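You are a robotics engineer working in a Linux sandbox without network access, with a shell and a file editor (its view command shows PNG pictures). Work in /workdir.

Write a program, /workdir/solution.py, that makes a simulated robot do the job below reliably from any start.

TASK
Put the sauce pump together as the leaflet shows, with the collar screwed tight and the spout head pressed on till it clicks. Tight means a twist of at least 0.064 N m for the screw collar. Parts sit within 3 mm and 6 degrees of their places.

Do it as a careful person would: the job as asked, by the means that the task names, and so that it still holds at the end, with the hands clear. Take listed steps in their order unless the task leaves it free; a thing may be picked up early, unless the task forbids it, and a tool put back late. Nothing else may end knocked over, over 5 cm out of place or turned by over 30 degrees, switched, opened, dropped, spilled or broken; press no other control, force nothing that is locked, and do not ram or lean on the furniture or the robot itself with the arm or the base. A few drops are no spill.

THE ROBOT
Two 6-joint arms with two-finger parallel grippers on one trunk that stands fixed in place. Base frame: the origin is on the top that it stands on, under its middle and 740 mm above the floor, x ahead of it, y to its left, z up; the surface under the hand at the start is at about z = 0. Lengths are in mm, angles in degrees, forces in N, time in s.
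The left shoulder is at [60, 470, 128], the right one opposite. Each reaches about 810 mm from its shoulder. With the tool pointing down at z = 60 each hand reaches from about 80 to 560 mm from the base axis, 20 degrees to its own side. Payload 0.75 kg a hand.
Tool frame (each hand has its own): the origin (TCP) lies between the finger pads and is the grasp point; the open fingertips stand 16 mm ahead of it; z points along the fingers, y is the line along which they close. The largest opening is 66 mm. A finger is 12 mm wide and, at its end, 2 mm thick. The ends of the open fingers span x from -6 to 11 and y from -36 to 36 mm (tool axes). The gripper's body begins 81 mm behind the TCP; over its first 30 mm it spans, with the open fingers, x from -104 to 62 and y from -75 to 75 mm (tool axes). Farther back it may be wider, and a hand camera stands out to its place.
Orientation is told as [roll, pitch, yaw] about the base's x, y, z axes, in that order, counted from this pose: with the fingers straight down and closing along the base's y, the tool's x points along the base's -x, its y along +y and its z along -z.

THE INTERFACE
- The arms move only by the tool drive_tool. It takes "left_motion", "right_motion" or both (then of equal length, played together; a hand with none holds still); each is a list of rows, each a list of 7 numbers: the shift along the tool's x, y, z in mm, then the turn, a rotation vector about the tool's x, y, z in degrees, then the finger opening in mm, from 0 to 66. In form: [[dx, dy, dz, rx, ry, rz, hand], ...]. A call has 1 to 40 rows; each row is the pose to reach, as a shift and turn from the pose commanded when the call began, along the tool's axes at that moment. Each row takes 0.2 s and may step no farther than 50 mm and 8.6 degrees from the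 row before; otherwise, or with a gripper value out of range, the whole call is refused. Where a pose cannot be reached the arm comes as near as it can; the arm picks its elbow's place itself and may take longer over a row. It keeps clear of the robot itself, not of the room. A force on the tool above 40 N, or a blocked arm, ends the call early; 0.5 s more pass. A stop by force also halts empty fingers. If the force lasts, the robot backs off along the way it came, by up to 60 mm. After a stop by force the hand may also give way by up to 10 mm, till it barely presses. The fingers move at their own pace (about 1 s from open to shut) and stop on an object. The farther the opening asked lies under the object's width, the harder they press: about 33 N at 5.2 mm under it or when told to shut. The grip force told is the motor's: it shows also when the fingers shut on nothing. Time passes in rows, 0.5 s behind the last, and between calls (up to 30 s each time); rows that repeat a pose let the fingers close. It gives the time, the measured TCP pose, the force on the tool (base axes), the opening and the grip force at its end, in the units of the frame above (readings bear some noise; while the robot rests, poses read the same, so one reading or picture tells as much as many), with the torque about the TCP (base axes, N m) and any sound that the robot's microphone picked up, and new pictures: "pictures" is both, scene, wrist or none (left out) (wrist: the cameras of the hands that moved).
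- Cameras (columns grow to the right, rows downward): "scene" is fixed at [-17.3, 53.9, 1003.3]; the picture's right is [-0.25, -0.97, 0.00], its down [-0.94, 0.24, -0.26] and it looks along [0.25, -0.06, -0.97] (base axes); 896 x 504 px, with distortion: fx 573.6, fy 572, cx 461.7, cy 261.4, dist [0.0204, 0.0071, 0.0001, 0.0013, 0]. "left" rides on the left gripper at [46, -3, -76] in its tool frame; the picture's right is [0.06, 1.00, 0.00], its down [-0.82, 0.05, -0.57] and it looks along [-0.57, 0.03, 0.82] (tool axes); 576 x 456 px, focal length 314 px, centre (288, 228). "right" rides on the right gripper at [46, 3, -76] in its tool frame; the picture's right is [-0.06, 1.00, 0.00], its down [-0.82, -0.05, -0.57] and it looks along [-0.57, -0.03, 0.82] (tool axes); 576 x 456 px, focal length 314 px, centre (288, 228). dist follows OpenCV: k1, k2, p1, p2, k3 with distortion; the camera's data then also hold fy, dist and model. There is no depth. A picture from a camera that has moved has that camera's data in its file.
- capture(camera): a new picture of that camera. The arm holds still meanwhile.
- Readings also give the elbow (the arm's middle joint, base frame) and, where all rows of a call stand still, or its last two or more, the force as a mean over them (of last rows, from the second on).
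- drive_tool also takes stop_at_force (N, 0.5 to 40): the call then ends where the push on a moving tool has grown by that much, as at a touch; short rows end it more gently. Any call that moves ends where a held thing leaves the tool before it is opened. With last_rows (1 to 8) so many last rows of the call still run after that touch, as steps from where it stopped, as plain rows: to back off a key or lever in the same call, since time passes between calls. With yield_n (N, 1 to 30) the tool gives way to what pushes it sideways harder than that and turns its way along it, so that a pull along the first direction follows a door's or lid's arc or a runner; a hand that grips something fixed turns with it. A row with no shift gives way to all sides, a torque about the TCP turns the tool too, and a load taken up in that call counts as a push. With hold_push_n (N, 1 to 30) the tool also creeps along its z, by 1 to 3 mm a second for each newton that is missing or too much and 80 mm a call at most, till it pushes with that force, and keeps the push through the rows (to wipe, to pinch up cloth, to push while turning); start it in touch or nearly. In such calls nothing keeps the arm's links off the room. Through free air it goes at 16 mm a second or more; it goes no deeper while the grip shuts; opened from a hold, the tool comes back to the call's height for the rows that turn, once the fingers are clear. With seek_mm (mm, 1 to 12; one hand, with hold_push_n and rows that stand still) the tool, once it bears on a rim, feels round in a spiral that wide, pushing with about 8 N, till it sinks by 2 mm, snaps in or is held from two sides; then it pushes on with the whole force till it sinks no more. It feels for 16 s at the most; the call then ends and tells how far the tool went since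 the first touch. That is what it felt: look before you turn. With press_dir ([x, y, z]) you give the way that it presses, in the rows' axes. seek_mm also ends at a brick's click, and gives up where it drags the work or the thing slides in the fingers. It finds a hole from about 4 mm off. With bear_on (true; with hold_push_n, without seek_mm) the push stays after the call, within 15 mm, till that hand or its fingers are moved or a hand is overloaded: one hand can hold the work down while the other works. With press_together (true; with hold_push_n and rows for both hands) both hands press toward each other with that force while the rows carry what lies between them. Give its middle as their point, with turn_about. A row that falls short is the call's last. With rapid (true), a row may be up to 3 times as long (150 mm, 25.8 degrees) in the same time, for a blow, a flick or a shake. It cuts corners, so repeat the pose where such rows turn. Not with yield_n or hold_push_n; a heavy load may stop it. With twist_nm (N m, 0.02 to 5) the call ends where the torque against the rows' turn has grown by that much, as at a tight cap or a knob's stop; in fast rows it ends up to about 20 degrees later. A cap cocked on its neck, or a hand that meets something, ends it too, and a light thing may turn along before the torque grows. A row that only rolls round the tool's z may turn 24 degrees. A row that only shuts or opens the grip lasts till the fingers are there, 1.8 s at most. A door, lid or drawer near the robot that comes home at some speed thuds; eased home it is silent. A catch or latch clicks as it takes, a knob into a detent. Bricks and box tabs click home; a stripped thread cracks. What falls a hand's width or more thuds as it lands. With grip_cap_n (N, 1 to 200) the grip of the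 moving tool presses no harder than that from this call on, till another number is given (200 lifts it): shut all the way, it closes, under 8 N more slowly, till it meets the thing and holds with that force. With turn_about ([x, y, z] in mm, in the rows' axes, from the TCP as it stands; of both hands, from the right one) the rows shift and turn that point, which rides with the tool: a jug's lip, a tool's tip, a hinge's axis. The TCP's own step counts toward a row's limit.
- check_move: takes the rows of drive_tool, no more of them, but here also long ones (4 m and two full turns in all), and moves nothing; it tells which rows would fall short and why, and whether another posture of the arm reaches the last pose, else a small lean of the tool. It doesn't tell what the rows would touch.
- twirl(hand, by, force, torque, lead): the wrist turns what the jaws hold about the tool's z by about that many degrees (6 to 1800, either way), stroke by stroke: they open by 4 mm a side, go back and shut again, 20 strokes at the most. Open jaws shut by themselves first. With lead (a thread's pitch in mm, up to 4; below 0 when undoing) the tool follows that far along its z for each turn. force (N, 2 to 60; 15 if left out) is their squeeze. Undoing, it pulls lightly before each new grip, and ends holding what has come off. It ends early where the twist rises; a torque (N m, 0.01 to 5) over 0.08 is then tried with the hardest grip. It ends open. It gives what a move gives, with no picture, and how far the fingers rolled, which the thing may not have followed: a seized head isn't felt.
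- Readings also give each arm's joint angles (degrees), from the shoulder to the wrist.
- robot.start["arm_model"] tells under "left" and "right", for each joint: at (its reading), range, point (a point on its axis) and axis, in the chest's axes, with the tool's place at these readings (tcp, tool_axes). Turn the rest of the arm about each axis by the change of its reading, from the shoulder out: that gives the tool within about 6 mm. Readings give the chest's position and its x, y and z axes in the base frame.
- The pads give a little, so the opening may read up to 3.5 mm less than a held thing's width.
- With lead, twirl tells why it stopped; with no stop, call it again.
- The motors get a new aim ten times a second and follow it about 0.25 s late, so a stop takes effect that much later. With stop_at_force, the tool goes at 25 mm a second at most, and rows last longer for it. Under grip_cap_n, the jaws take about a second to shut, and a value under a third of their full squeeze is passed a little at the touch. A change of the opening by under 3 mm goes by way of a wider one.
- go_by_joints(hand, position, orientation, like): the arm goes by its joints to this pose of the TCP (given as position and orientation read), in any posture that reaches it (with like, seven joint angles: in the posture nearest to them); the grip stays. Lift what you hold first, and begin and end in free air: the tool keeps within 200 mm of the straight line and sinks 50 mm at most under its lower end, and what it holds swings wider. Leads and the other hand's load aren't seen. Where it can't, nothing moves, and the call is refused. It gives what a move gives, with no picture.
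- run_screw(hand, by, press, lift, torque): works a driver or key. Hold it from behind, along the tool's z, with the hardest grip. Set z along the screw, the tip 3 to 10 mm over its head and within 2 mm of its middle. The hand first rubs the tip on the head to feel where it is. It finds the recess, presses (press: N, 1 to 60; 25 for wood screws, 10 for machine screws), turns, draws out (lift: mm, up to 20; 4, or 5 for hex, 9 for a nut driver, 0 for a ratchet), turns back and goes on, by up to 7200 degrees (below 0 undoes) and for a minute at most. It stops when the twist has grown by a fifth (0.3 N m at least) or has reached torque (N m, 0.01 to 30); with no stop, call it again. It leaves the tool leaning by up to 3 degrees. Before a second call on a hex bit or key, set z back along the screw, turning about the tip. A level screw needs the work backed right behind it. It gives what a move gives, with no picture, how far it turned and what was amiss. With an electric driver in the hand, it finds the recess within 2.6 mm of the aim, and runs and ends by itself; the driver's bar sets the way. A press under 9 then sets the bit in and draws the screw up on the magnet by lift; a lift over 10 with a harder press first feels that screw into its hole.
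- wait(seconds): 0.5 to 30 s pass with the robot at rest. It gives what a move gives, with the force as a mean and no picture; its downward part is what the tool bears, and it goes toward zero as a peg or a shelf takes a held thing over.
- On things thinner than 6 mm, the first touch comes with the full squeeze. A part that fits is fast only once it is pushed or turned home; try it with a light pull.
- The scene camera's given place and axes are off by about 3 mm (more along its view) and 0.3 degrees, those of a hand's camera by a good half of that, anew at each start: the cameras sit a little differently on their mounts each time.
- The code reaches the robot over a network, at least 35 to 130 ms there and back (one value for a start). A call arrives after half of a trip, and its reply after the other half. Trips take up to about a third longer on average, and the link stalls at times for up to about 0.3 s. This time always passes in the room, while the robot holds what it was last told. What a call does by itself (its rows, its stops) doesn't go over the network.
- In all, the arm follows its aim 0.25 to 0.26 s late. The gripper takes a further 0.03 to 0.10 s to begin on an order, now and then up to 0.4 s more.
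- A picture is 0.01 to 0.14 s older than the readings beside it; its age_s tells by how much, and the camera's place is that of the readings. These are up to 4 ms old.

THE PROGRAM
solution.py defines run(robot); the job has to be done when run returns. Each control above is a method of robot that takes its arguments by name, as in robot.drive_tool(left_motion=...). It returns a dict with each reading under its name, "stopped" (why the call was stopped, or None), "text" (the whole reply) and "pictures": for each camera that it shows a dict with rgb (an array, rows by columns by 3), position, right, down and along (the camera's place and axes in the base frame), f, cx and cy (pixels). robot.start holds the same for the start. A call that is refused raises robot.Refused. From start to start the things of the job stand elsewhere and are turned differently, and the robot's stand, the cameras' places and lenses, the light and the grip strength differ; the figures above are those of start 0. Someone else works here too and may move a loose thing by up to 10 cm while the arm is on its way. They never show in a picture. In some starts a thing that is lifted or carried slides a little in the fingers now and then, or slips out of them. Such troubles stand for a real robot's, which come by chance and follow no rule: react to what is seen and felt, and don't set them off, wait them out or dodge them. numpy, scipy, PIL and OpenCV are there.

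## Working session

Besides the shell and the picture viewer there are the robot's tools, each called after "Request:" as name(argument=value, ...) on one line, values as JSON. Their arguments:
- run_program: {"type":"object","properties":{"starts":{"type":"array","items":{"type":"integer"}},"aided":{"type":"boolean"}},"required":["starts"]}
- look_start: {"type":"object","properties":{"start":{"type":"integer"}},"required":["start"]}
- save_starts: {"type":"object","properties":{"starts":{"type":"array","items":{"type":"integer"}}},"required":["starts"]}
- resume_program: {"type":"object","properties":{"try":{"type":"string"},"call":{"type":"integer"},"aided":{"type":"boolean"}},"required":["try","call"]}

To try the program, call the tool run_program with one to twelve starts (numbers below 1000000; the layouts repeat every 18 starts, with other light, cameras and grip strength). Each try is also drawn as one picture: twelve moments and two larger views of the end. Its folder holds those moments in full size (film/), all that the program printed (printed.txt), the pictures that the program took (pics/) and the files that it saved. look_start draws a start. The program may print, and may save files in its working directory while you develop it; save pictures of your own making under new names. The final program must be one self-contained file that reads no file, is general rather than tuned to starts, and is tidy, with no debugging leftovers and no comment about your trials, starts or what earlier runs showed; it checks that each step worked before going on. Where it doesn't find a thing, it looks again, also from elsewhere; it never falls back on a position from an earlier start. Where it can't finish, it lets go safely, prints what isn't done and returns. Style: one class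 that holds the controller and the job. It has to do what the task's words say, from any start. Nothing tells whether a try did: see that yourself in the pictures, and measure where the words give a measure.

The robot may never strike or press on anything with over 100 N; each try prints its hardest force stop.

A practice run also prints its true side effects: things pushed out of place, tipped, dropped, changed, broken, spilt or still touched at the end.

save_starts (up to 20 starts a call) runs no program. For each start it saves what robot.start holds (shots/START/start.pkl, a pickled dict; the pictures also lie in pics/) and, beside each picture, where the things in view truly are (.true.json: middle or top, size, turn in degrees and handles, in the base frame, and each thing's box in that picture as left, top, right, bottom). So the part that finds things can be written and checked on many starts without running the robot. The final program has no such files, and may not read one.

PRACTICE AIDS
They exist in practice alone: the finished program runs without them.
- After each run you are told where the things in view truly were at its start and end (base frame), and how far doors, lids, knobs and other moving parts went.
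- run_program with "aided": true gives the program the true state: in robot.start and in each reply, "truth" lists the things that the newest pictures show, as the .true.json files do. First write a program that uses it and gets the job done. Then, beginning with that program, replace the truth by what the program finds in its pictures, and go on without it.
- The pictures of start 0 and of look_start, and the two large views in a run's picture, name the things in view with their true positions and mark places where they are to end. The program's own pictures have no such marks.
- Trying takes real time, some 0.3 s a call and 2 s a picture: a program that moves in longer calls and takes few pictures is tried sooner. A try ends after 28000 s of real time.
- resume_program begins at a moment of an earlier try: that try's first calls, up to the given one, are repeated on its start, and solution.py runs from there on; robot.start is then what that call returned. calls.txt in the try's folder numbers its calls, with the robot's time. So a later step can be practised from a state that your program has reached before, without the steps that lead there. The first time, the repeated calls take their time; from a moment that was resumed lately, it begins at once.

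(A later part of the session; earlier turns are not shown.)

View /workdir/view/scenes0.png

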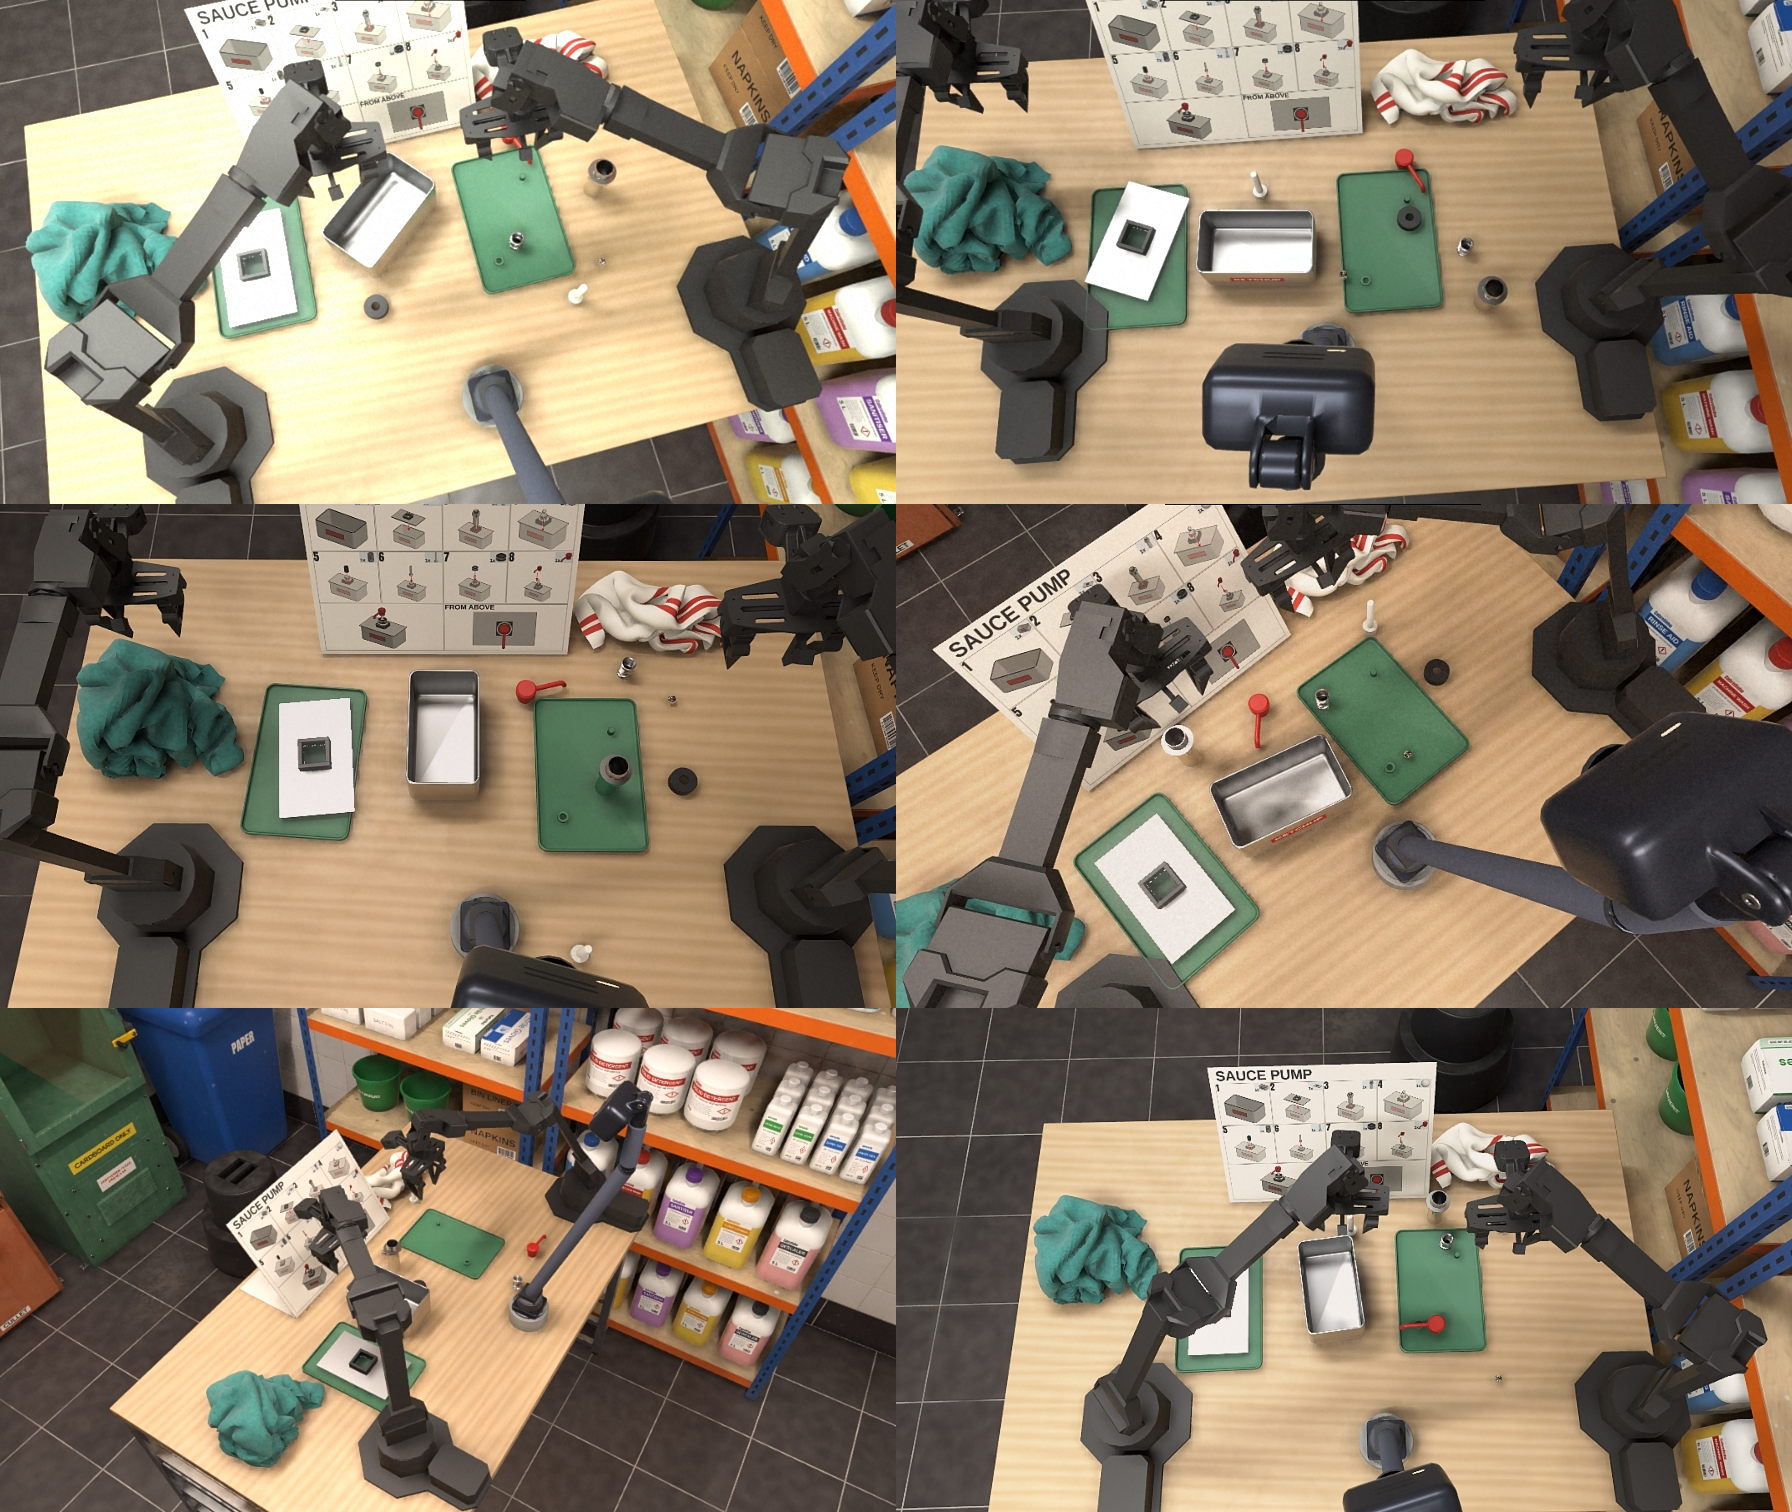

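View /workdir/view/scenes1.png

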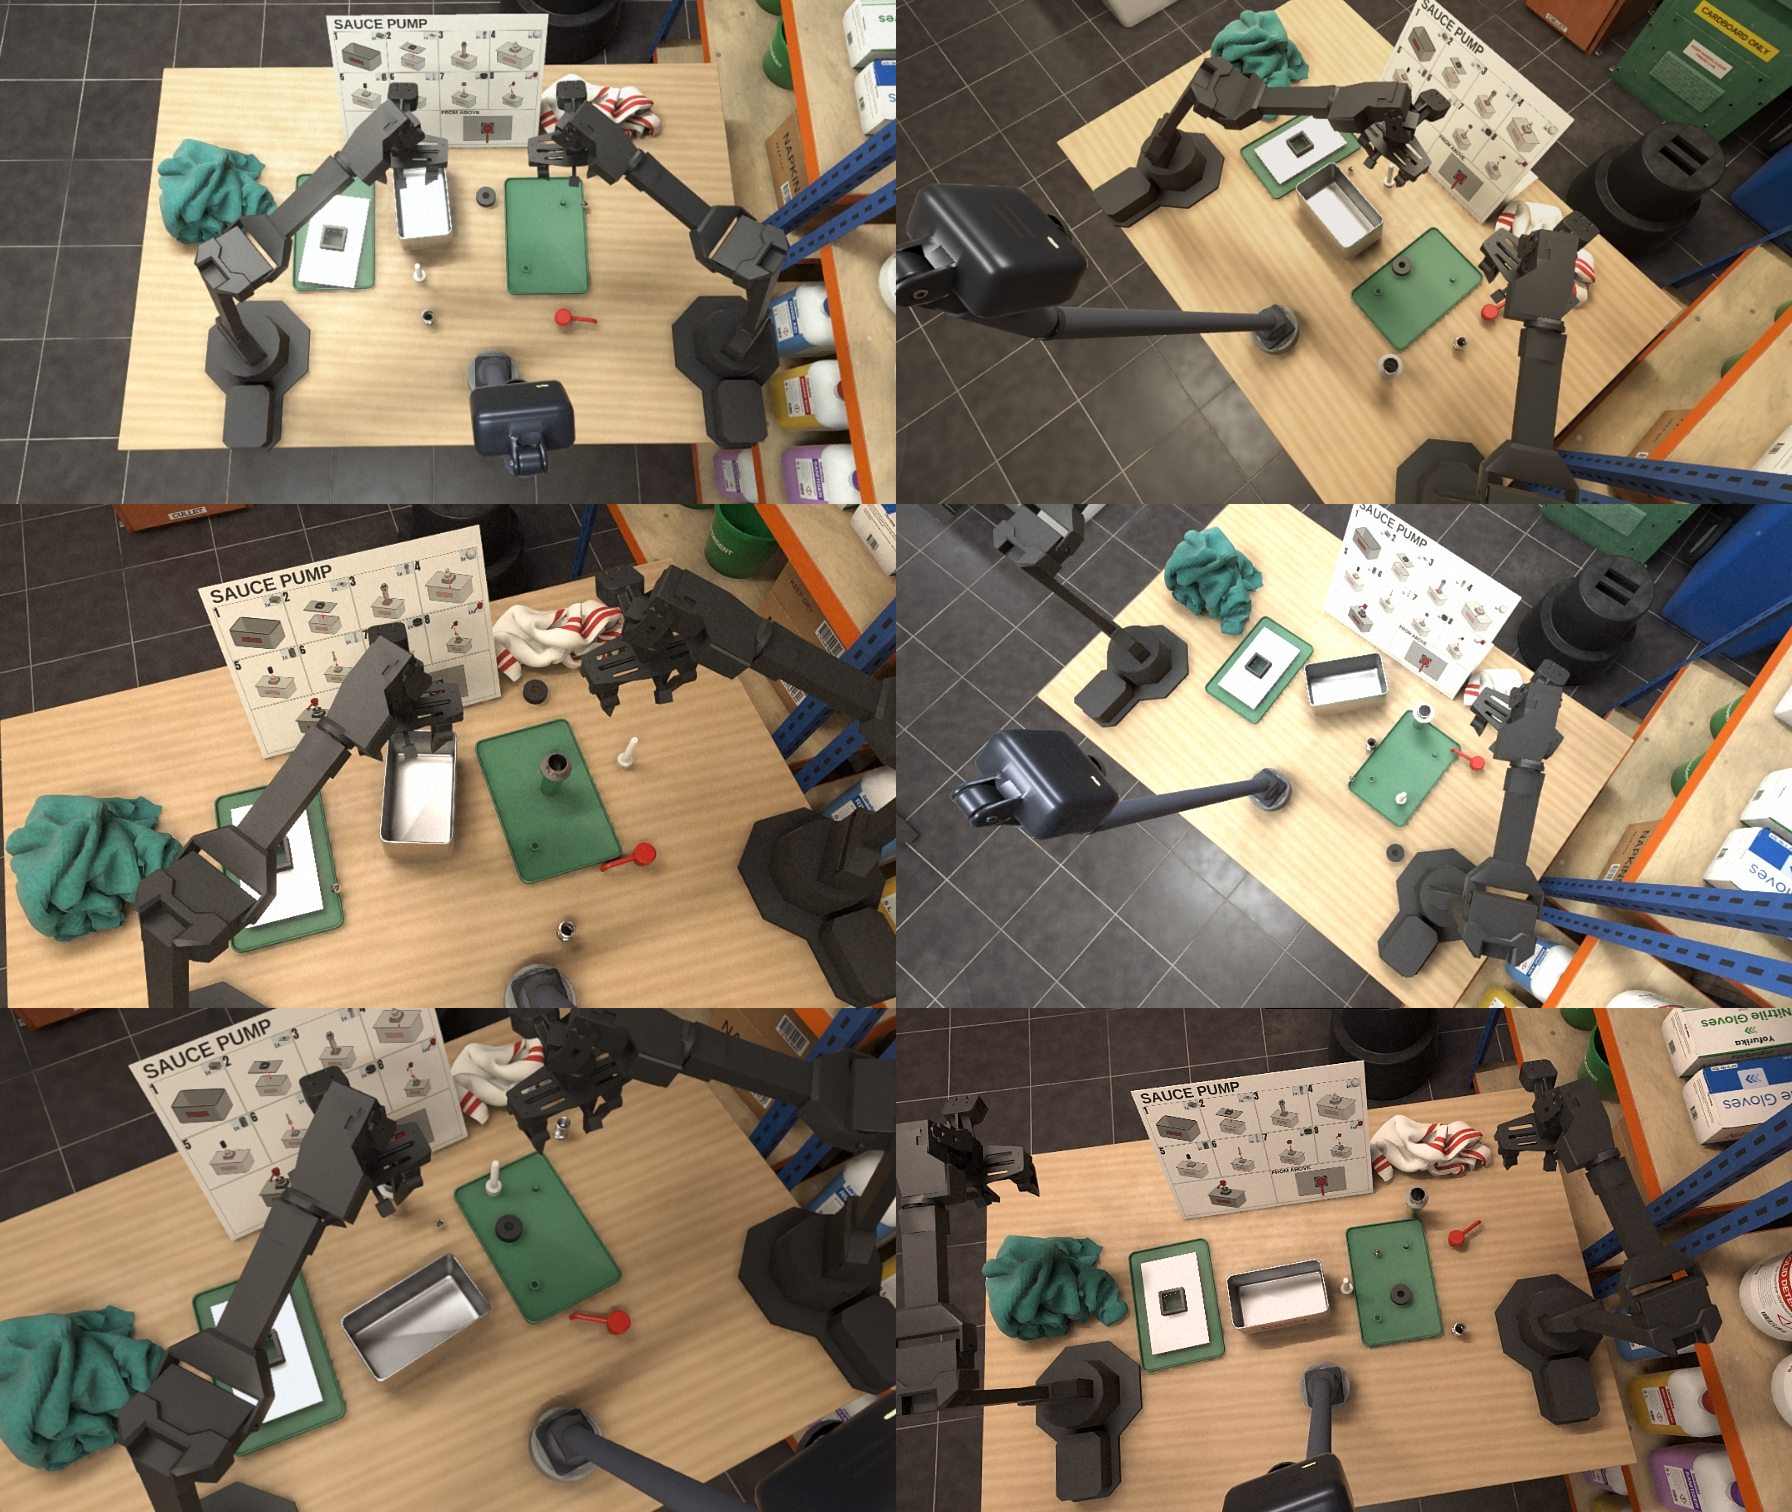

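View /workdir/view/scenes2.png

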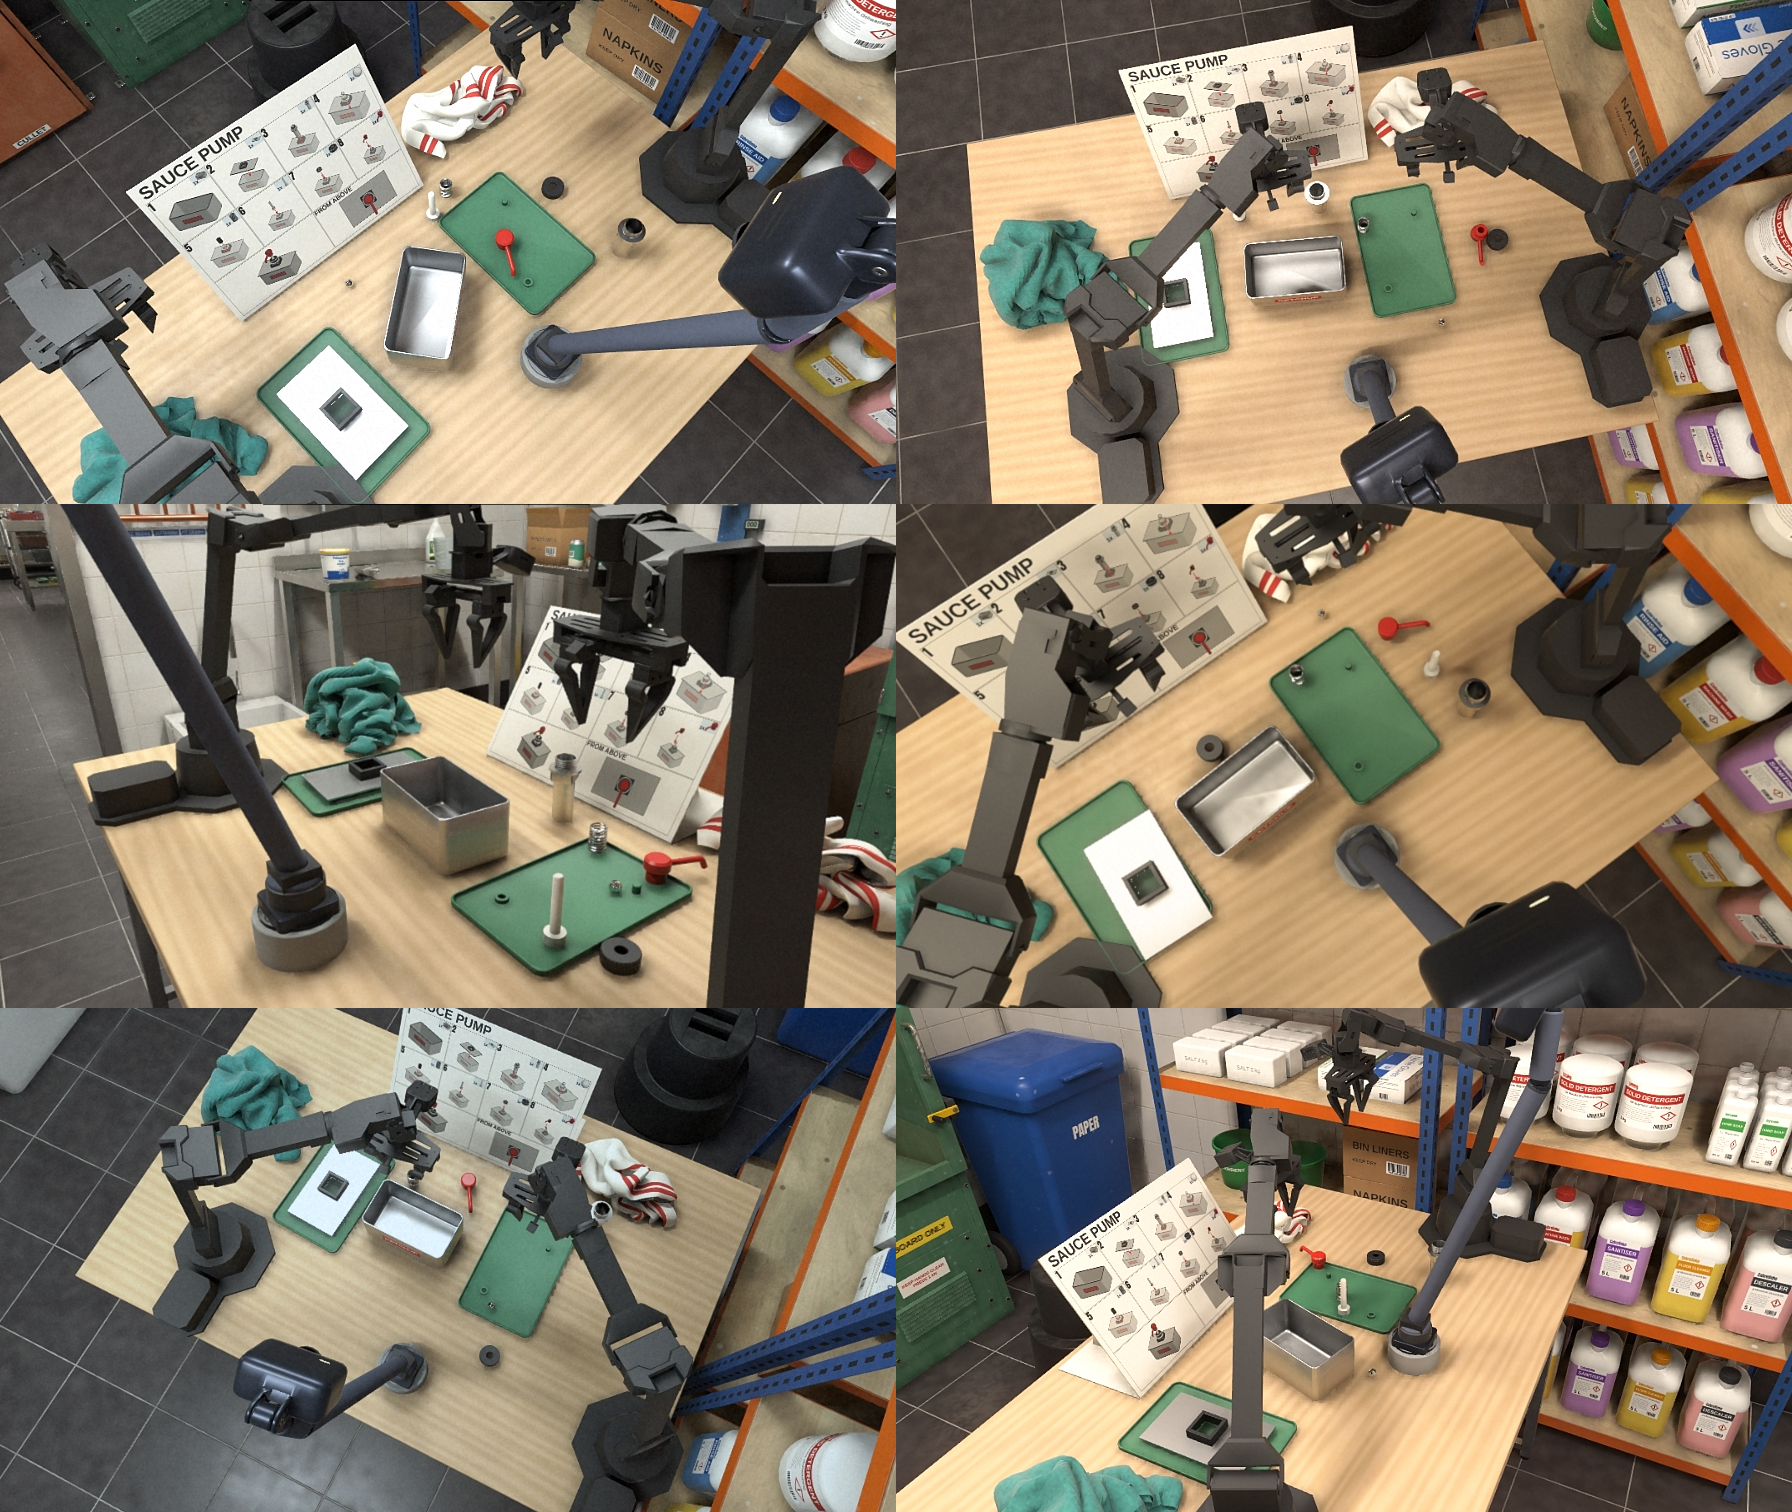

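Request:
look_start(start=14)

```text
time_s: 0.0
left_position: [324.5, 138.5, 258.4]
left_orientation: [0.8, 0.6, -0.2]
left_ft_force: [-1.0, 0.8, -0.8]
left_moment: [-0.03, 0.0, 0.03]
left_finger_gap: 66.0
left_grip_force: 0.1
left_joint angles: [51.4, 14.5, 0.0, 65.1, 0.1, 101.5, 51.2]
left_elbow: [143.2, 365.9, 404.0]
right_position: [322.5, -142.4, 234.8]
right_orientation: [-0.7, 0.6, 0.3]
right_ft_force: [0.6, -1.3, 0.0]
right_moment: [0.01, -0.03, -0.02]
right_finger_gap: 66.0
right_grip_force: 0.0
right_joint angles: [51.3, 12.8, 0.0, 72.1, 0.1, 96.1, 51.0]
right_elbow: [137.9, -373.0, 406.9]
chest position: [-0.0, 0.1, 128.1]
chest axes: [[1.0, 0.0, 0.0], [0.0, 1.0, 0.0], [0.0, 0.0, 1.0]]
pictures: runs/002_start14/pics/000_scene.png, runs/002_start14/pics/000_right.png, runs/002_start14/pics/000_left.png
```

```bash
cd /workdir; python3 -c "
import pickle, numpy as np
for s in range(18):
    d=pickle.load(open(f'shots/{s}/start.pkl','rb'))
    p=d['pictures']['scene']
    print(s,d['left_position'],d['left_orientation'],d['right_position'],d['right_orientation'],d['chest position'],p['position'],p['f'],p['rgb'].shape,d['pictures']['left']['f'],d['pictures']['left']['rgb'].shape, d['pictures']['left'].get('dist'), d['left_finger_gap'], d['arm_model']['left']['point'][1], d['arm_model']['right']['point'][1])
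"
```

```text
0 [322.6, 143.8, 263.7] [0.7, 0.5, -0.2] [333.5, -114.1, 234.6] [-0.6, 0.4, 0.3] [-0.1, 0.1, 128.1] [ -17.3   53.9 1003.3] 573.6 (504, 896, 3) 314.3 (456, 576, 3) None 66.0 [60.0, 470.0, 0.0] [60.0, -470.0, 0.0]
1 [395.1, 469.5, 203.2] [0.1, 0.8, 0.0] [262.6, -326.5, 353.2] [-0.5, 0.5, 0.0] [-0.0, -0.0, 128.0] [-157.2  -41.8 1087. ] 640.7 (504, 896, 3) 314.3 (456, 576, 3) None 66.0 [60.0, 470.0, 0.0] [60.0, -470.0, 0.0]
2 [395.8, 470.1, 203.3] [0.1, 0.8, -0.3] [279.0, -312.0, 339.1] [-0.5, 0.5, -0.2] [-0.1, -0.1, 128.0] [-117.7   33.7 1050.9] 690.9 (504, 896, 3) 314.3 (456, 576, 3) None 66.1 [60.0, 470.0, 0.0] [60.0, -470.0, 0.0]
3 [322.1, 143.1, 233.7] [0.7, 0.6, -0.3] [339.5, -96.4, 233.3] [-0.7, 0.6, 0.2] [0.0, -0.1, 128.1] [-82.  155.6 977.1] 633.6 (504, 896, 3) 314.3 (456, 576, 3) None 66.1 [60.0, 470.0, 0.0] [60.0, -470.0, 0.0]
4 [372.7, 241.1, 234.6] [0.6, 0.7, -0.1] [346.0, -70.5, 233.3] [-0.8, 0.6, 0.3] [0.1, -0.2, 128.0] [-399.6 1019.4 1429.2] 696.0 (504, 896, 3) 314.3 (456, 576, 3) None 66.0 [60.0, 470.0, 0.0] [60.0, -470.0, 0.0]
5 [347.3, 59.2, 233.8] [0.7, 0.5, -0.3] [294.4, -195.5, 292.0] [-0.5, 0.5, 0.3] [0.1, 0.0, 128.0] [-124.6   44.9 1358.1] 696.0 (504, 896, 3) 314.3 (456, 576, 3) None 66.0 [60.0, 470.0, 0.0] [60.0, -470.0, 0.0]
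6 [318.0, 153.2, 282.0] [0.4, 0.6, -0.3] [328.0, -129.6, 263.7] [-0.7, 0.5, 0.2] [-0.2, -0.1, 128.0] [-157.    64.4 1410.3] 696.0 (504, 896, 3) 314.3 (456, 576, 3) None 66.0 [60.0, 470.0, 0.0] [60.0, -470.0, 0.0]
7 [347.6, 57.4, 233.5] [0.8, 0.6, -0.3] [325.0, -261.7, 277.7] [-0.4, 0.8, 0.2] [0.0, -0.0, 128.0] [   1.7 -263.  1021.7] 474.8 (504, 896, 3) 314.3 (456, 576, 3) None 65.9 [60.0, 470.0, 0.0] [60.0, -470.0, 0.0]
8 [341.3, 89.0, 233.5] [0.8, 0.5, -0.2] [292.9, -197.6, 293.3] [-0.3, 0.4, 0.3] [0.1, 0.2, 128.0] [ -72.7  138.  1062.5] 696.0 (504, 896, 3) 314.3 (456, 576, 3) None 66.0 [60.0, 470.0, 0.0] [60.0, -470.0, 0.0]
9 [396.8, 469.7, 287.7] [0.1, 0.7, 0.1] [325.9, -338.2, 292.9] [-0.3, 0.7, 0.1] [0.1, 0.1, 128.0] [  -9.9 -270.  1089.6] 448.3 (504, 896, 3) 314.3 (456, 576, 3) None 66.0 [60.0, 470.0, 0.0] [60.0, -470.0, 0.0]
10 [332.9, 117.3, 272.1] [0.7, 0.5, -0.3] [323.8, -139.8, 262.7] [-0.7, 0.6, 0.2] [0.1, -0.1, 127.9] [ -43.9  184.1 1008.3] 696.0 (504, 896, 3) 314.3 (456, 576, 3) None 66.0 [60.0, 470.0, 0.0] [60.0, -470.0, 0.0]
11 [396.3, 470.5, 255.7] [0.0, 0.8, 0.0] [321.6, -412.5, 261.1] [-0.2, 0.6, 0.0] [0.1, -0.2, 128.0] [ -56.4  -62.9 1154.4] 558.0 (504, 896, 3) 314.3 (456, 576, 3) None 65.9 [60.0, 470.0, 0.0] [60.0, -470.0, 0.0]
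12 [395.8, 469.4, 230.8] [0.1, 0.8, 0.0] [358.0, -282.4, 235.8] [-0.5, 0.7, 0.3] [0.0, -0.0, 128.1] [ -99.3  300.  1072.1] 630.9 (504, 896, 3) 314.3 (456, 576, 3) None 66.0 [60.0, 470.0, 0.0] [60.0, -470.0, 0.0]
13 [333.5, 112.7, 233.3] [0.7, 0.6, -0.2] [305.8, -176.0, 288.2] [-0.6, 0.5, 0.4] [0.0, -0.0, 128.1] [ -97.8   44.9 1372.6] 696.0 (504, 896, 3) 314.3 (456, 576, 3) None 66.1 [60.0, 470.0, 0.0] [60.0, -470.0, 0.0]
14 [324.5, 138.5, 258.4] [0.8, 0.6, -0.2] [322.5, -142.4, 234.8] [-0.7, 0.6, 0.3] [-0.0, 0.1, 128.1] [-207.  -574.9  467.5] 644.1 (504, 896, 3) 314.3 (456, 576, 3) None 66.0 [60.0, 470.0, 0.0] [60.0, -470.0, 0.0]
15 [326.5, 134.6, 255.8] [0.7, 0.5, -0.2] [312.6, -164.7, 288.9] [-0.5, 0.5, 0.4] [-0.0, -0.1, 128.0] [ -35.2   38.3 1047.1] 660.1 (504, 896, 3) 314.3 (456, 576, 3) None 65.9 [60.0, 470.0, 0.0] [60.0, -470.0, 0.0]
16 [319.7, 149.6, 234.0] [0.7, 0.5, -0.2] [329.5, -125.6, 233.3] [-0.8, 0.6, 0.3] [-0.1, -0.2, 127.9] [-113.1 -195.5 1389.4] 667.8 (504, 896, 3) 314.3 (456, 576, 3) None 66.0 [60.0, 470.0, 0.0] [60.0, -470.0, 0.0]
17 [288.7, 2.3, 235.3] [0.3, 0.1, -0.2] [278.9, -311.4, 341.0] [-0.3, 0.6, 0.2] [-0.1, 0.1, 128.0] [-343.5  946.7  918.5] 696.0 (504, 896, 3) 314.3 (456, 576, 3) None 66.0 [60.0, 470.0, 0.0] [60.0, -470.0, 0.0]
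```

View /workdir/runs/002_start14/pics/000_scene.png

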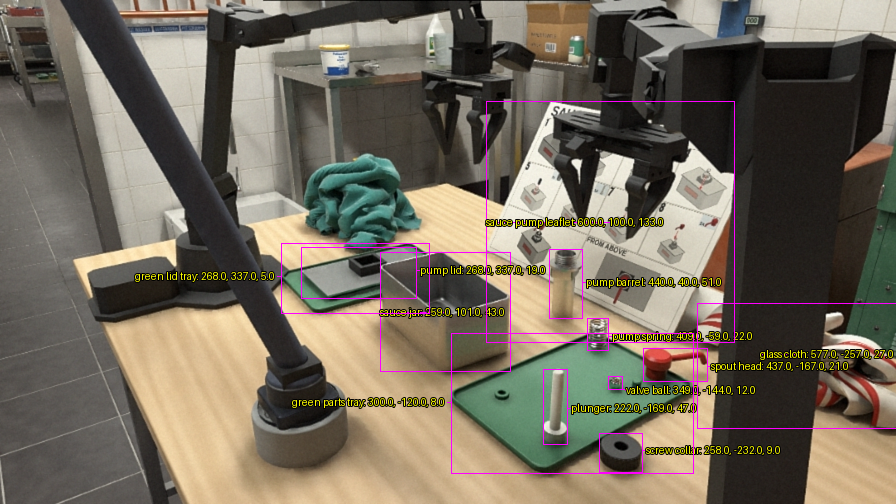

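```bash
mkdir -p /workdir/dev; cd /workdir; cat > dev/base.py <<'EOF'
import numpy as np, cv2, time, os, pickle
from scipy.spatial.transform import Rotation as Rot
R0 = np.diag([-1.0, 1.0, -1.0])
def rpy2R(o): return Rot.from_euler('xyz', o, degrees=True).as_matrix() @ R0
def R2rpy(R): return Rot.from_matrix(R @ R0).as_euler('xyz', degrees=True)
class Dev:
    def __init__(s, robot):
        s.r = robot; s.last = robot.start
        s.cmd = {h: [np.array(s.last[h+'_position'], float), rpy2R(s.last[h+'_orientation'])] for h in ('left','right')}
        s.gap = {'left':66.0,'right':66.0}
    def show(s, h, tag=''):
        L=s.last
        print(tag, h, 't',L['time_s'],'cmd', np.round(s.cmd[h][0],1), np.round(R2rpy(s.cmd[h][1]),1), 'read', L[h+'_position'], L[h+'_orientation'], 'F', L[h+'_ft_force'], 'M', L[h+'_moment'],'gap', L[h+'_finger_gap'], L[h+'_grip_force'], 'J', L[h+'_joint angles'], 'stop', L['stopped'])
    def move(s, h, p=None, o=None, gap=None, step=40, pics='none', hold=0, **kw):
        p0, Ra = s.cmd[h]
        p = p0 if p is None else np.array(p, float)
        Rb = Ra if o is None else (rpy2R(o) if np.ndim(o)==1 else o)
        if gap is not None: s.gap[h] = gap
        d = Ra.T @ (p - p0); rv = Rot.from_matrix(Ra.T @ Rb).as_rotvec(degrees=True)
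        n = int(max(1, np.ceil(np.linalg.norm(d)/step), np.ceil(np.linalg.norm(rv)/8.0)))
        rows = [[*(d*k/n), *(rv*k/n), s.gap[h]] for k in range(1, n+1)]
        rows += [rows[-1]]*hold
        rows = [[float(x) for x in r] for r in rows]
        s.last = s.r.drive_tool(**{h+'_motion': rows}, pictures=pics, **kw)
        s.cmd[h] = [p, Rb]
        s.show(h)
        return s.last
    def joints(s, h, p, o, **kw):
        s.last = s.r.go_by_joints(hand=h, position=[float(x) for x in p], orientation=[float(x) for x in o], **kw)
        s.cmd[h] = [np.array(p,float), rpy2R(o)]
        s.show(h,'gbj')
        return s.last
EOF
cat > dev/e1.py <<'EOF'
def run(robot):
    print(os.getcwd(), os.listdir('.'), os.path.exists('/workdir/dev'), os.cpu_count())
    d = Dev(robot)
    d.move('right', [300,-300,260],[0,0,0])
    for p in ([500,200,290],[500,100,290],[500,0,290],[440,200,200],[440,100,200],[440,0,200],[420,20,130],[420,190,140]):
        r=d.move('left', p, [0,-25,0], pics='wrist', hold=1)
    print(r['text'])
    print(r.keys())
    d.move('left', [320,340,200],[0,0,0], pics='wrist', hold=1)
    d.move('left', [320,347,100],[0,0,0], pics='wrist', hold=1)
    d.move('left', [300,347,60],[0,0,0], pics='wrist', hold=1)
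    d.move('left', [300,347,200],[0,0,0])
    d.move('right', [280,-279,140],[0,0,0], pics='wrist', hold=1)
    d.move('right', [250,-279,90],[0,0,0], pics='wrist', hold=1)
    d.move('right', [310,-279,140],[0,0,0], pics='wrist', hold=1)
    d.move('right', [330,-279,140],[0,25,0], pics='wrist', hold=1)
    d.move('right', [230,-113,140],[0,0,0])
    d.move('right', [230,-113,70],[0,0,0], pics='wrist', hold=1)
    d.move('right', [400,-160,70],[0,0,0], pics='wrist', hold=1)
    d.move('right', [400,-160,170],[0,0,0])
    d.move('right', [160,-252,170],[0,0,0], pics='wrist', hold=1)
    d.move('right', [165,-262,110],[0,0,0], pics='both', hold=1)
EOF
cat dev/base.py dev/e1.py > solution.py
```

```text
(no output)
```

Request:
run_program(starts=[0], aided=true)

```text
start 0: the program ran to its end; ended at 34 s after 23 calls; force stops 0; side effects: none; picture: runs/003_start0/film.png
truly, at the start (base frame, mm): sauce jar middle [347.0, 107.0, 43.0], turned 130.0 degrees; pump lid middle [322.0, 347.0, 19.0], turned -1.0 degrees; pump barrel middle [316.0, -279.0, 51.0], turned 141.0 degrees; valve ball middle [177.0, -252.0, 8.0], turned -19.0 degrees; pump spring middle [249.0, -113.0, 22.0], turned 57.0 degrees; plunger middle [128.0, -187.0, 43.0], turned 37.0 degrees; screw collar middle [197.0, 155.0, 9.0], turned -71.0 degrees; spout head middle [431.0, -167.0, 17.0], turned -70.0 degrees; green parts tray middle [300.0, -120.0, 8.0], turned -90.0 degrees; sauce pump leaflet middle [600.0, 100.0, 133.0], turned -90.0 degrees; green lid tray middle [336.0, 340.0, 5.0], turned -91.0 degrees; glass cloth middle [578.0, -256.0, 27.0], its own corners [[540.0, -300.0, 1.0], [548.0, -385.0, 6.0], [612.0, -285.0, 1.0], [522.0, -140.0, 11.0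]], 17% lying open
truly, at the end (base frame, mm): sauce jar middle [347.0, 107.0, 43.0], turned 130.0 degrees; pump lid middle [322.0, 347.0, 19.0], turned -1.0 degrees; pump barrel middle [316.0, -279.0, 51.0], turned 141.0 degrees; valve ball middle [177.0, -252.0, 8.0], turned -19.0 degrees; pump spring middle [249.0, -113.0, 22.0], turned 57.0 degrees; plunger middle [128.0, -187.0, 43.0], turned 37.0 degrees; screw collar middle [197.0, 155.0, 9.0], turned -71.0 degrees; spout head middle [431.0, -167.0, 17.0], turned -70.0 degrees; teal t-shirt middle [382.0, 583.0, 44.0], its own corners (two of the hem, then the upper outer ends) [[288.0, 575.0, 3.0], [392.0, 601.0, 2.0], [301.0, 454.0, 12.0], [313.0, 642.0, 1.0]], the middle of its top edge [492.0, 551.0, 5.0], 12% lying open; green parts tray middle [300.0, -120.0, 8.0], turned -90.0 degrees; green lid tray middle [336.0, 340.0, 5.0], turned -91.0 degrees; glass cloth middle [578.0, -256.0, 27.0], its own corners [[540.0, -300.0, 1.0], [548.0, -385.0, 6.0], [612.0, -285.0, 1.0], [522.0, -140.0, 11.0]], 17% lying open
01] gap 66.0 0.1 J [0.2, -13.1, 0.0, 129.4, 0.8, 63.3, -0.4] stop None
 left t 17.9 cmd [300. 347.  60.] [0. 0. 0.] read [301.1, 466.6, 61.1] [-0.7, -0.5, 0.0] F [1.0, 0.6, 4.2] M [0.05, 0.15, -0.05] gap 66.0 0.0 J [0.2, -12.3, 0.0, 137.5, 0.9, 54.3, -0.4] stop None
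 left t 19.2 cmd [300. 347. 200.] [0. 0. 0.] read [299.5, 467.5, 191.0] [-0.9, 0.8, -0.2] F [0.5, 0.2, -3.0] M [0.03, -0.11, 0.01] gap 66.0 0.1 J [-0.1, -21.6, 0.0, 119.0, 0.9, 83.5, -0.4] stop None
 right t 20.8 cmd [ 280. -279.  140.] [0. 0. 0.] read [280.1, -279.2, 145.1] [0.8, -0.4, -0.2] F [0.9, -0.4, 3.5] M [-0.07, 0.18, 0.0] gap 66.0 0.0 J [40.7, -10.8, 0.0, 118.1, 0.4, 72.0, 40.7] stop None
 right t 22.0 cmd [ 250. -279.   90.] [0. 0. 0.] read [251.1, -278.5, 93.8] [0.8, -0.4, -0.2] F [1.6, 0.6, 3.2] M [-0.12, 0.16, -0.03] gap 66.0 0.2 J [44.8, -10.8, 0.0, 128.7, 0.4, 61.2, 44.8] stop None
 right t 23.2 cmd [ 310. -279.  140.] [0. 0. 0.] read [306.0, -281.3, 138.7] [0.4, -0.1, -0.1] F [-4.4, -3.0, -1.5] M [0.1, -0.15, 0.01] gap 66.0 0.0 J [37.3, -6.7, 0.0, 115.0, 0.3, 71.4, 37.2] stop None
 right t 24.8 cmd [ 330. -279.  140.] [ 0. 25.  0.] read [328.6, -280.1, 140.5] [0.2, 24.8, 0.1] F [-5.9, -3.6, -1.2] M [0.03, -0.2, -0.01] gap 66.0 0.0 J [28.3, 10.6, 0.0, 96.9, 11.6, 94.5, 26.8] stop None
 right t 26.4 cmd [ 230. -113.  140.] [0. 0. 0.] read [227.2, -117.0, 140.8] [0.0, 0.2, 0.1] F [-2.1, -7.2, -0.7] M [-0.14, 0.11, -0.03] gap 66.0 0.1 J [64.6, 8.1, 0.0, 96.6, 0.2, 75.4, 64.4] stop None
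 right t 27.6 cmd [ 230. -113.   70.] [0. 0. 0.] read [230.9, -110.9, 73.7] [0.7, -0.5, 0.0] F [-0.1, 1.3, 2.8] M [-0.16, 0.16, -0.01] gap 66.0 0.1 J [64.6, 13.1, 0.0, 103.3, -0.1, 62.8, 64.6] stop None
 right t 29.4 cmd [ 400. -160.   70.] [0. 0. 0.] read [399.9, -162.1, 71.1] [0.4, -0.1, -0.3] F [-6.1, -5.6, -1.7] M [0.08, -0.16, 0.02] gap 66.0 0.0 J [42.1, 24.2, 0.0, 86.6, 0.3, 69.0, 42.3] stop None
 right t 30.6 cmd [ 400. -160.  170.] [0. 0. 0.] read [400.6, -161.9, 157.5] [-0.6, 1.0, -0.3] F [0.0, 0.9, -4.3] M [0.04, -0.15, 0.0] gap 66.0 0.1 J [42.0, 21.4, 0.0, 74.1, 0.3, 85.7, 42.3] stop None
 right t 32.8 cmd [ 160. -252.  170.] [0. 0. 0.] read [160.9, -251.3, 169.2] [0.6, -0.4, -0.2] F [1.9, 5.0, 0.6] M [0.22, -0.01, 0.0] gap 66.0 0.0 J [65.3, -21.7, 0.0, 123.2, -0.1, 77.8, 65.5] stop None
 right t 34.0 cmd [ 165. -262.  110.] [0. 0. 0.] read [164.7, -260.7, 113.7] [0.8, -0.5, -0.2] F [0.6, 0.8, 3.2] M [-0.16, 0.14, -0.02] gap 66.0 0.0 J [63.5, -19.8, 0.0, 132.8, -0.1, 66.0, 63.6] stop None
```

```bash
cd /workdir; ls runs/003_start0 runs/003_start0/pics; head -c 5500 runs/003_start0/printed.txt; cat runs/003_start0/calls.txt | head -5
```

```text
runs/003_start0:
calls.txt
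film
film.png
pics
printed.txt
solution.py

runs/003_start0/pics:
000_left.json
000_left.png
000_right.json
000_right.png
000_scene.json
000_scene.png
002_left.json
002_left.png
003_left.json
003_left.png
004_left.json
004_left.png
006_left.json
006_left.png
007_left.json
007_left.png
008_left.json
008_left.png
010_left.json
010_left.png
011_left.json
011_left.png
012_left.json
012_left.png
013_left.json
013_left.png
015_left.json
015_left.png
017_right.json
017_right.png
018_right.json
018_right.png
020_right.json
020_right.png
021_right.json
021_right.png
023_right.json
023_right.png
025_right.json
025_right.png
027_right.json
027_right.png
029_right.json
029_right.png
029_scene.json
029_scene.png
/workdir/runs/003_start0 ['.link', 'solution.py', 'printed.txt', 'pics'] True 2
 right t 1.6 cmd [ 300. -300.  260.] [0. 0. 0.] read [301.8, -299.0, 260.6] [0.4, 0.1, -0.1] F [4.4, 3.7, 2.3] M [0.11, -0.22, -0.05] gap 66.0 0.0 J [35.0, -11.8, 0.0, 96.7, 0.4, 95.0, 35.1] stop None
 left t 3.4 cmd [500. 200. 290.] [  0. -25.   0.] read [497.7, 202.6, 288.9] [-0.1, -24.1, 0.4] F [-8.7, 5.3, -4.6] M [0.06, 0.21, 0.01] gap 66.0 0.1 J [36.9, 19.6, 0.0, 54.9, -14.2, 86.1, 35.7] stop None
 left t 4.6 cmd [500. 100. 290.] [  0. -25.   0.] read [499.5, 120.4, 285.6] [0.6, -24.0, -0.5] F [-0.5, -0.1, 0.9] M [0.05, 0.21, -0.01] gap 66.0 0.0 J [44.4, 44.2, 0.0, 12.1, -17.4, 105.6, 36.6] stop None
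 left t 5.4 cmd [500.   0. 290.] [  0. -25.   0.] read [502.0, 118.2, 281.5] [0.6, -24.2, -0.5] F [1.9, -1.2, -1.6] M [-0.07, 0.01, -0.09] gap 66.0 0.0 J [44.4, 44.7, 0.0, 12.0, -17.5, 105.1, 36.7] stop None
 left t 7.7 cmd [440. 200. 200.] [  0. -25.   0.] read [440.4, 320.4, 195.5] [0.0, -24.2, -0.1] F [7.2, -3.3, 2.2] M [0.14, 0.13, 0.04] gap 66.0 0.1 J [26.6, -3.9, 0.0, 104.2, -12.4, 58.4, 31.1] stop None
 left t 9.1 cmd [440. 100. 200.] [  0. -25.   0.] read [438.4, 223.1, 199.2] [-0.3, -24.7, -0.1] F [-5.4, 4.3, -2.9] M [-0.16, -0.08, -0.02] gap 66.0 0.1 J [39.8, 5.3, 0.0, 92.5, -17.0, 63.6, 44.7] stop None
 left t 10.5 cmd [440.   0. 200.] [  0. -25.   0.] read [438.5, 121.4, 199.4] [-0.1, -24.8, -0.3] F [-5.6, 6.4, -3.2] M [-0.17, -0.06, -0.05] gap 66.0 0.1 J [49.7, 19.5, 0.0, 72.5, -19.4, 72.3, 52.8] stop None
 left t 11.7 cmd [420.  20. 130.] [  0. -25.   0.] read [420.4, 139.9, 121.9] [0.8, -24.2, -0.2] F [6.0, -7.7, -0.1] M [0.06, 0.15, 0.08] gap 66.0 0.1 J [50.1, 17.8, 0.0, 90.0, -22.1, 58.7, 59.3] stop None
 left t 13.5 cmd [420. 190. 140.] [  0. -25.   0.] read [422.3, 308.8, 133.2] [0.1, -24.3, 0.0] F [6.4, -5.5, 1.2] M [0.12, 0.11, 0.04] gap 66.0 0.0 J [30.0, -2.5, 0.0, 115.1, -16.3, 47.4, 38.8] stop None
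time_s: 13.5
left_position: [422.3, 308.8, 133.2]
left_orientation: [0.1, -24.3, 0.0]
left_ft_force: [6.4, -5.5, 1.2]
left_moment: [0.12, 0.11, 0.04]
left_finger_gap: 66.0
left_grip_force: 0.0
left_joint angles: [30.0, -2.5, 0.0, 115.1, -16.3, 47.4, 38.8]
left_elbow: [100.0, 447.0, 429.8]
right_position: [300.1, -299.9, 259.8]
right_orientation: [0.3, 0.3, -0.1]
right_ft_force: [2.0, 2.3, 0.9]
right_moment: [0.03, -0.08, -0.03]
right_finger_gap: 66.0
right_grip_force: 0.1
right_joint angles: [35.0, -12.0, 0.0, 97.1, 0.5, 95.0, 35.1]
right_elbow: [55.9, -472.1, 433.9]
left joints allow a turn about the tool's z of: [210.0, -130.0]
chest position: [-0.1, 0.1, 128.1]
chest axes: [[1.0, 0.0, 0.0], [0.0, 1.0, 0.0], [0.0, 0.0, 1.0]]
dict_keys(['stopped', 'text', 'time_s', 'left_position', 'left_orientation', 'left_ft_force', 'left_moment', 'left_finger_gap', 'left_grip_force', 'left_joint angles', 'left_elbow', 'right_position', 'right_orientation', 'right_ft_force', 'right_moment', 'right_finger_gap', 'right_grip_force', 'right_joint angles', 'right_elbow', "left joints allow a turn about the tool's z of", 'chest position', 'chest axes', 'truth', 'pictures'])
 left t 15.3 cmd [320. 340. 200.] [0. 0. 0.] read [317.6, 459.5, 193.7] [-0.7, 0.9, -0.1] F [0.8, -0.7, -4.9] M [0.09, -0.16, -0.01] gap 66.0 0.1 J [1.8, -18.1, 0.0, 115.4, 0.7, 83.6, 1.6] stop None
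 left t 16.6 cmd [320. 347. 100.] [0. 0. 0.] read [320.6, 466.7, 101.1] [-0.7, -0.5, -0.1] F [0.2, -0.2, 3.7] M [0.07, 0.17, 0.01] gap 66.0 0.1 J [0.2, -13.1, 0.0, 129.4, 0.8, 63.3, -0.4] stop None
 left t 17.9 cmd [300. 347.  60.] [0. 0. 0.] read [301.1, 466.6, 61.1] [-0.7, -0.5, 0.0] F [1.0, 0.6, 4.2] M [0.05, 0.15, -0.05] gap 66.0 0.0 J [0.2, -12.3, 0.0, 137.5, 0.9, 54.3, -0.4] stop None
 left t 19.2 cmd [300. 347. 200.] [0. 0. 0.] read [299.5, 467.5, 191.0] [-0.9, 0.8, -0.2] F [0.5, 0.2, -3.0] M [0.03, -0.11, 0.01] gap 66.0 0.1 J [-0.1, -21.6, 0.0, 119.0, 0.9, 83.5, -0.4] stop None
 right t 20.8 cmd [ 280. -279.  140.] [0. 0. 0.] read [280.1, -279.2, 145.1] [0.8, -0.4, -0.2] F [0.9, -0.4, 3.5] M [-0.07, 0.18, 0.0] gap 66.0 0.0 J [40.7, -10.8, 0.0, 118.1, 0.4, 72.0, 40.7] stop None
 right t 22.0 cmd [ 250. -279.   90.] [0. 0. 0.] read [251.1, -278.5, 93.8] [0.8, -0.4, -0.2] F [1.6, 0.6, 3.2] M [-0.12, 0.16, -0.03] gap 66.0 0.2 J [44.8, -10.8, 0.0, 128.7, 0.4, 61.2, 44.8] stop None
 right t 23.2 cmd [ 310. -279.  140.] [0. 0. 0.] read [306.0, -281.3, 138.7] [0.4, -0.1, -0.1] F [-4.4, -3.0, -1.5] M [0.1, -0.15, 0.01] gap 66.0 0.0 J [37.3, -6.7, 0.0, 115.0, 0.3, 71.4, 37.2] stop None
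 right t 24.8 cmd [ 330. -279.  140.] [ 0. 25.  0.] read [328.6, -280.1, 140.5] [0.2, 24.8, 0.1] F [-5.9, -3.6, -1.2] M [0.03, -0.2, -0.01] gap 66.0 0.0 J [28.3, 10.6, 0.0, 96.9, 11.6, 94.5, 26.8] stop None
 right t 26.4 cmd [ 230. -113.  140.] [0. 0. 0.] read [227.2, -117.0, 140.8] [0.0, 0.2, 0.1] F [-2.1, -7.2, -0.7] M [-0.14, 0.11, -0.03] gap 66.0 0.1 J [64.6, 8.1, 0.0, 96.6, 0.2, 75.4, 64.4] stop None
 right t 27.6 cmd [ 230. -113.   70.] [0. 0. 0.] read [230.9, -110.9, 73.7] [0.7, -0.5, 0.0] F [-0.1, 1.3, 2.8] M [-0.16, 0.16, -0.01] gap 66.0 0.1 J [64.6, 13.1, 0.0, 103.3, -0.1, 62.8, 64.6] stop None
 right t 29.4 cmd [ 400. -160.   70.] [0. 0. 0.] read [399.9, -162.1, 71.1] [0.4, -0.1, -0.3] F [-6.1, -5.6, -1.7] M [0.08, -0.16, 0.02] gap 66.0 0.0 J [42.1, 24.2, 0.0, 86.6, 0.3, 69.0, 42.3] stop None
 right t 30.6 cmd [ 400. -160.  170.] [0. 0. 0.] read [400.6, -161.9, 157.5] [-0.6, 1.0, -0.3] F [0.0, 0.9, -4.3] M [0.04, -0.15, 0.0] gap 66.0 0.1 J [42.0, 21.4, 0.0, 74.1, 01 1.6 s drive_tool
2 3.4 s drive_tool
3 4.6 s drive_tool
4 5.4 s drive_tool
5 7.7 s drive_tool
```

```bash
cd /workdir; cat > dev/mont.py <<'EOF'
import sys, cv2, numpy as np
# usage: mont.py out cols scale rot files...
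out, cols, sc, rot = sys.argv[1], int(sys.argv[2]), float(sys.argv[3]), int(sys.argv[4])
ims=[]
for f in sys.argv[5:]:
    im=cv2.imread(f)
    if im is None: print('missing',f); continue
    if rot and im.shape[1]==576: im=im[::-1,::-1].copy()
    im=cv2.resize(im,None,fx=sc,fy=sc,interpolation=cv2.INTER_CUBIC if sc>1 else cv2.INTER_AREA)
    cv2.putText(im,f.split('/')[-1][:-4],(3,14),0,0.5,(0,255,255),1,cv2.LINE_AA)
    ims.append(im)
H=max(i.shape[0] for i in ims); W=max(i.shape[1] for i in ims)
rows=(len(ims)+cols-1)//cols
M=np.zeros((H*rows,W*cols,3),np.uint8)
for k,i in enumerate(ims): M[k//cols*H:k//cols*H+i.shape[0],k%cols*W:k%cols*W+i.shape[1]]=i
cv2.imwrite(out,M)
EOF
P=runs/003_start0/pics; python3 dev/mont.py view/a.png 2 1.5 1 $P/002_left.png $P/003_left.png $P/007_left.png $P/008_left.png
```

```text
(no output)
```

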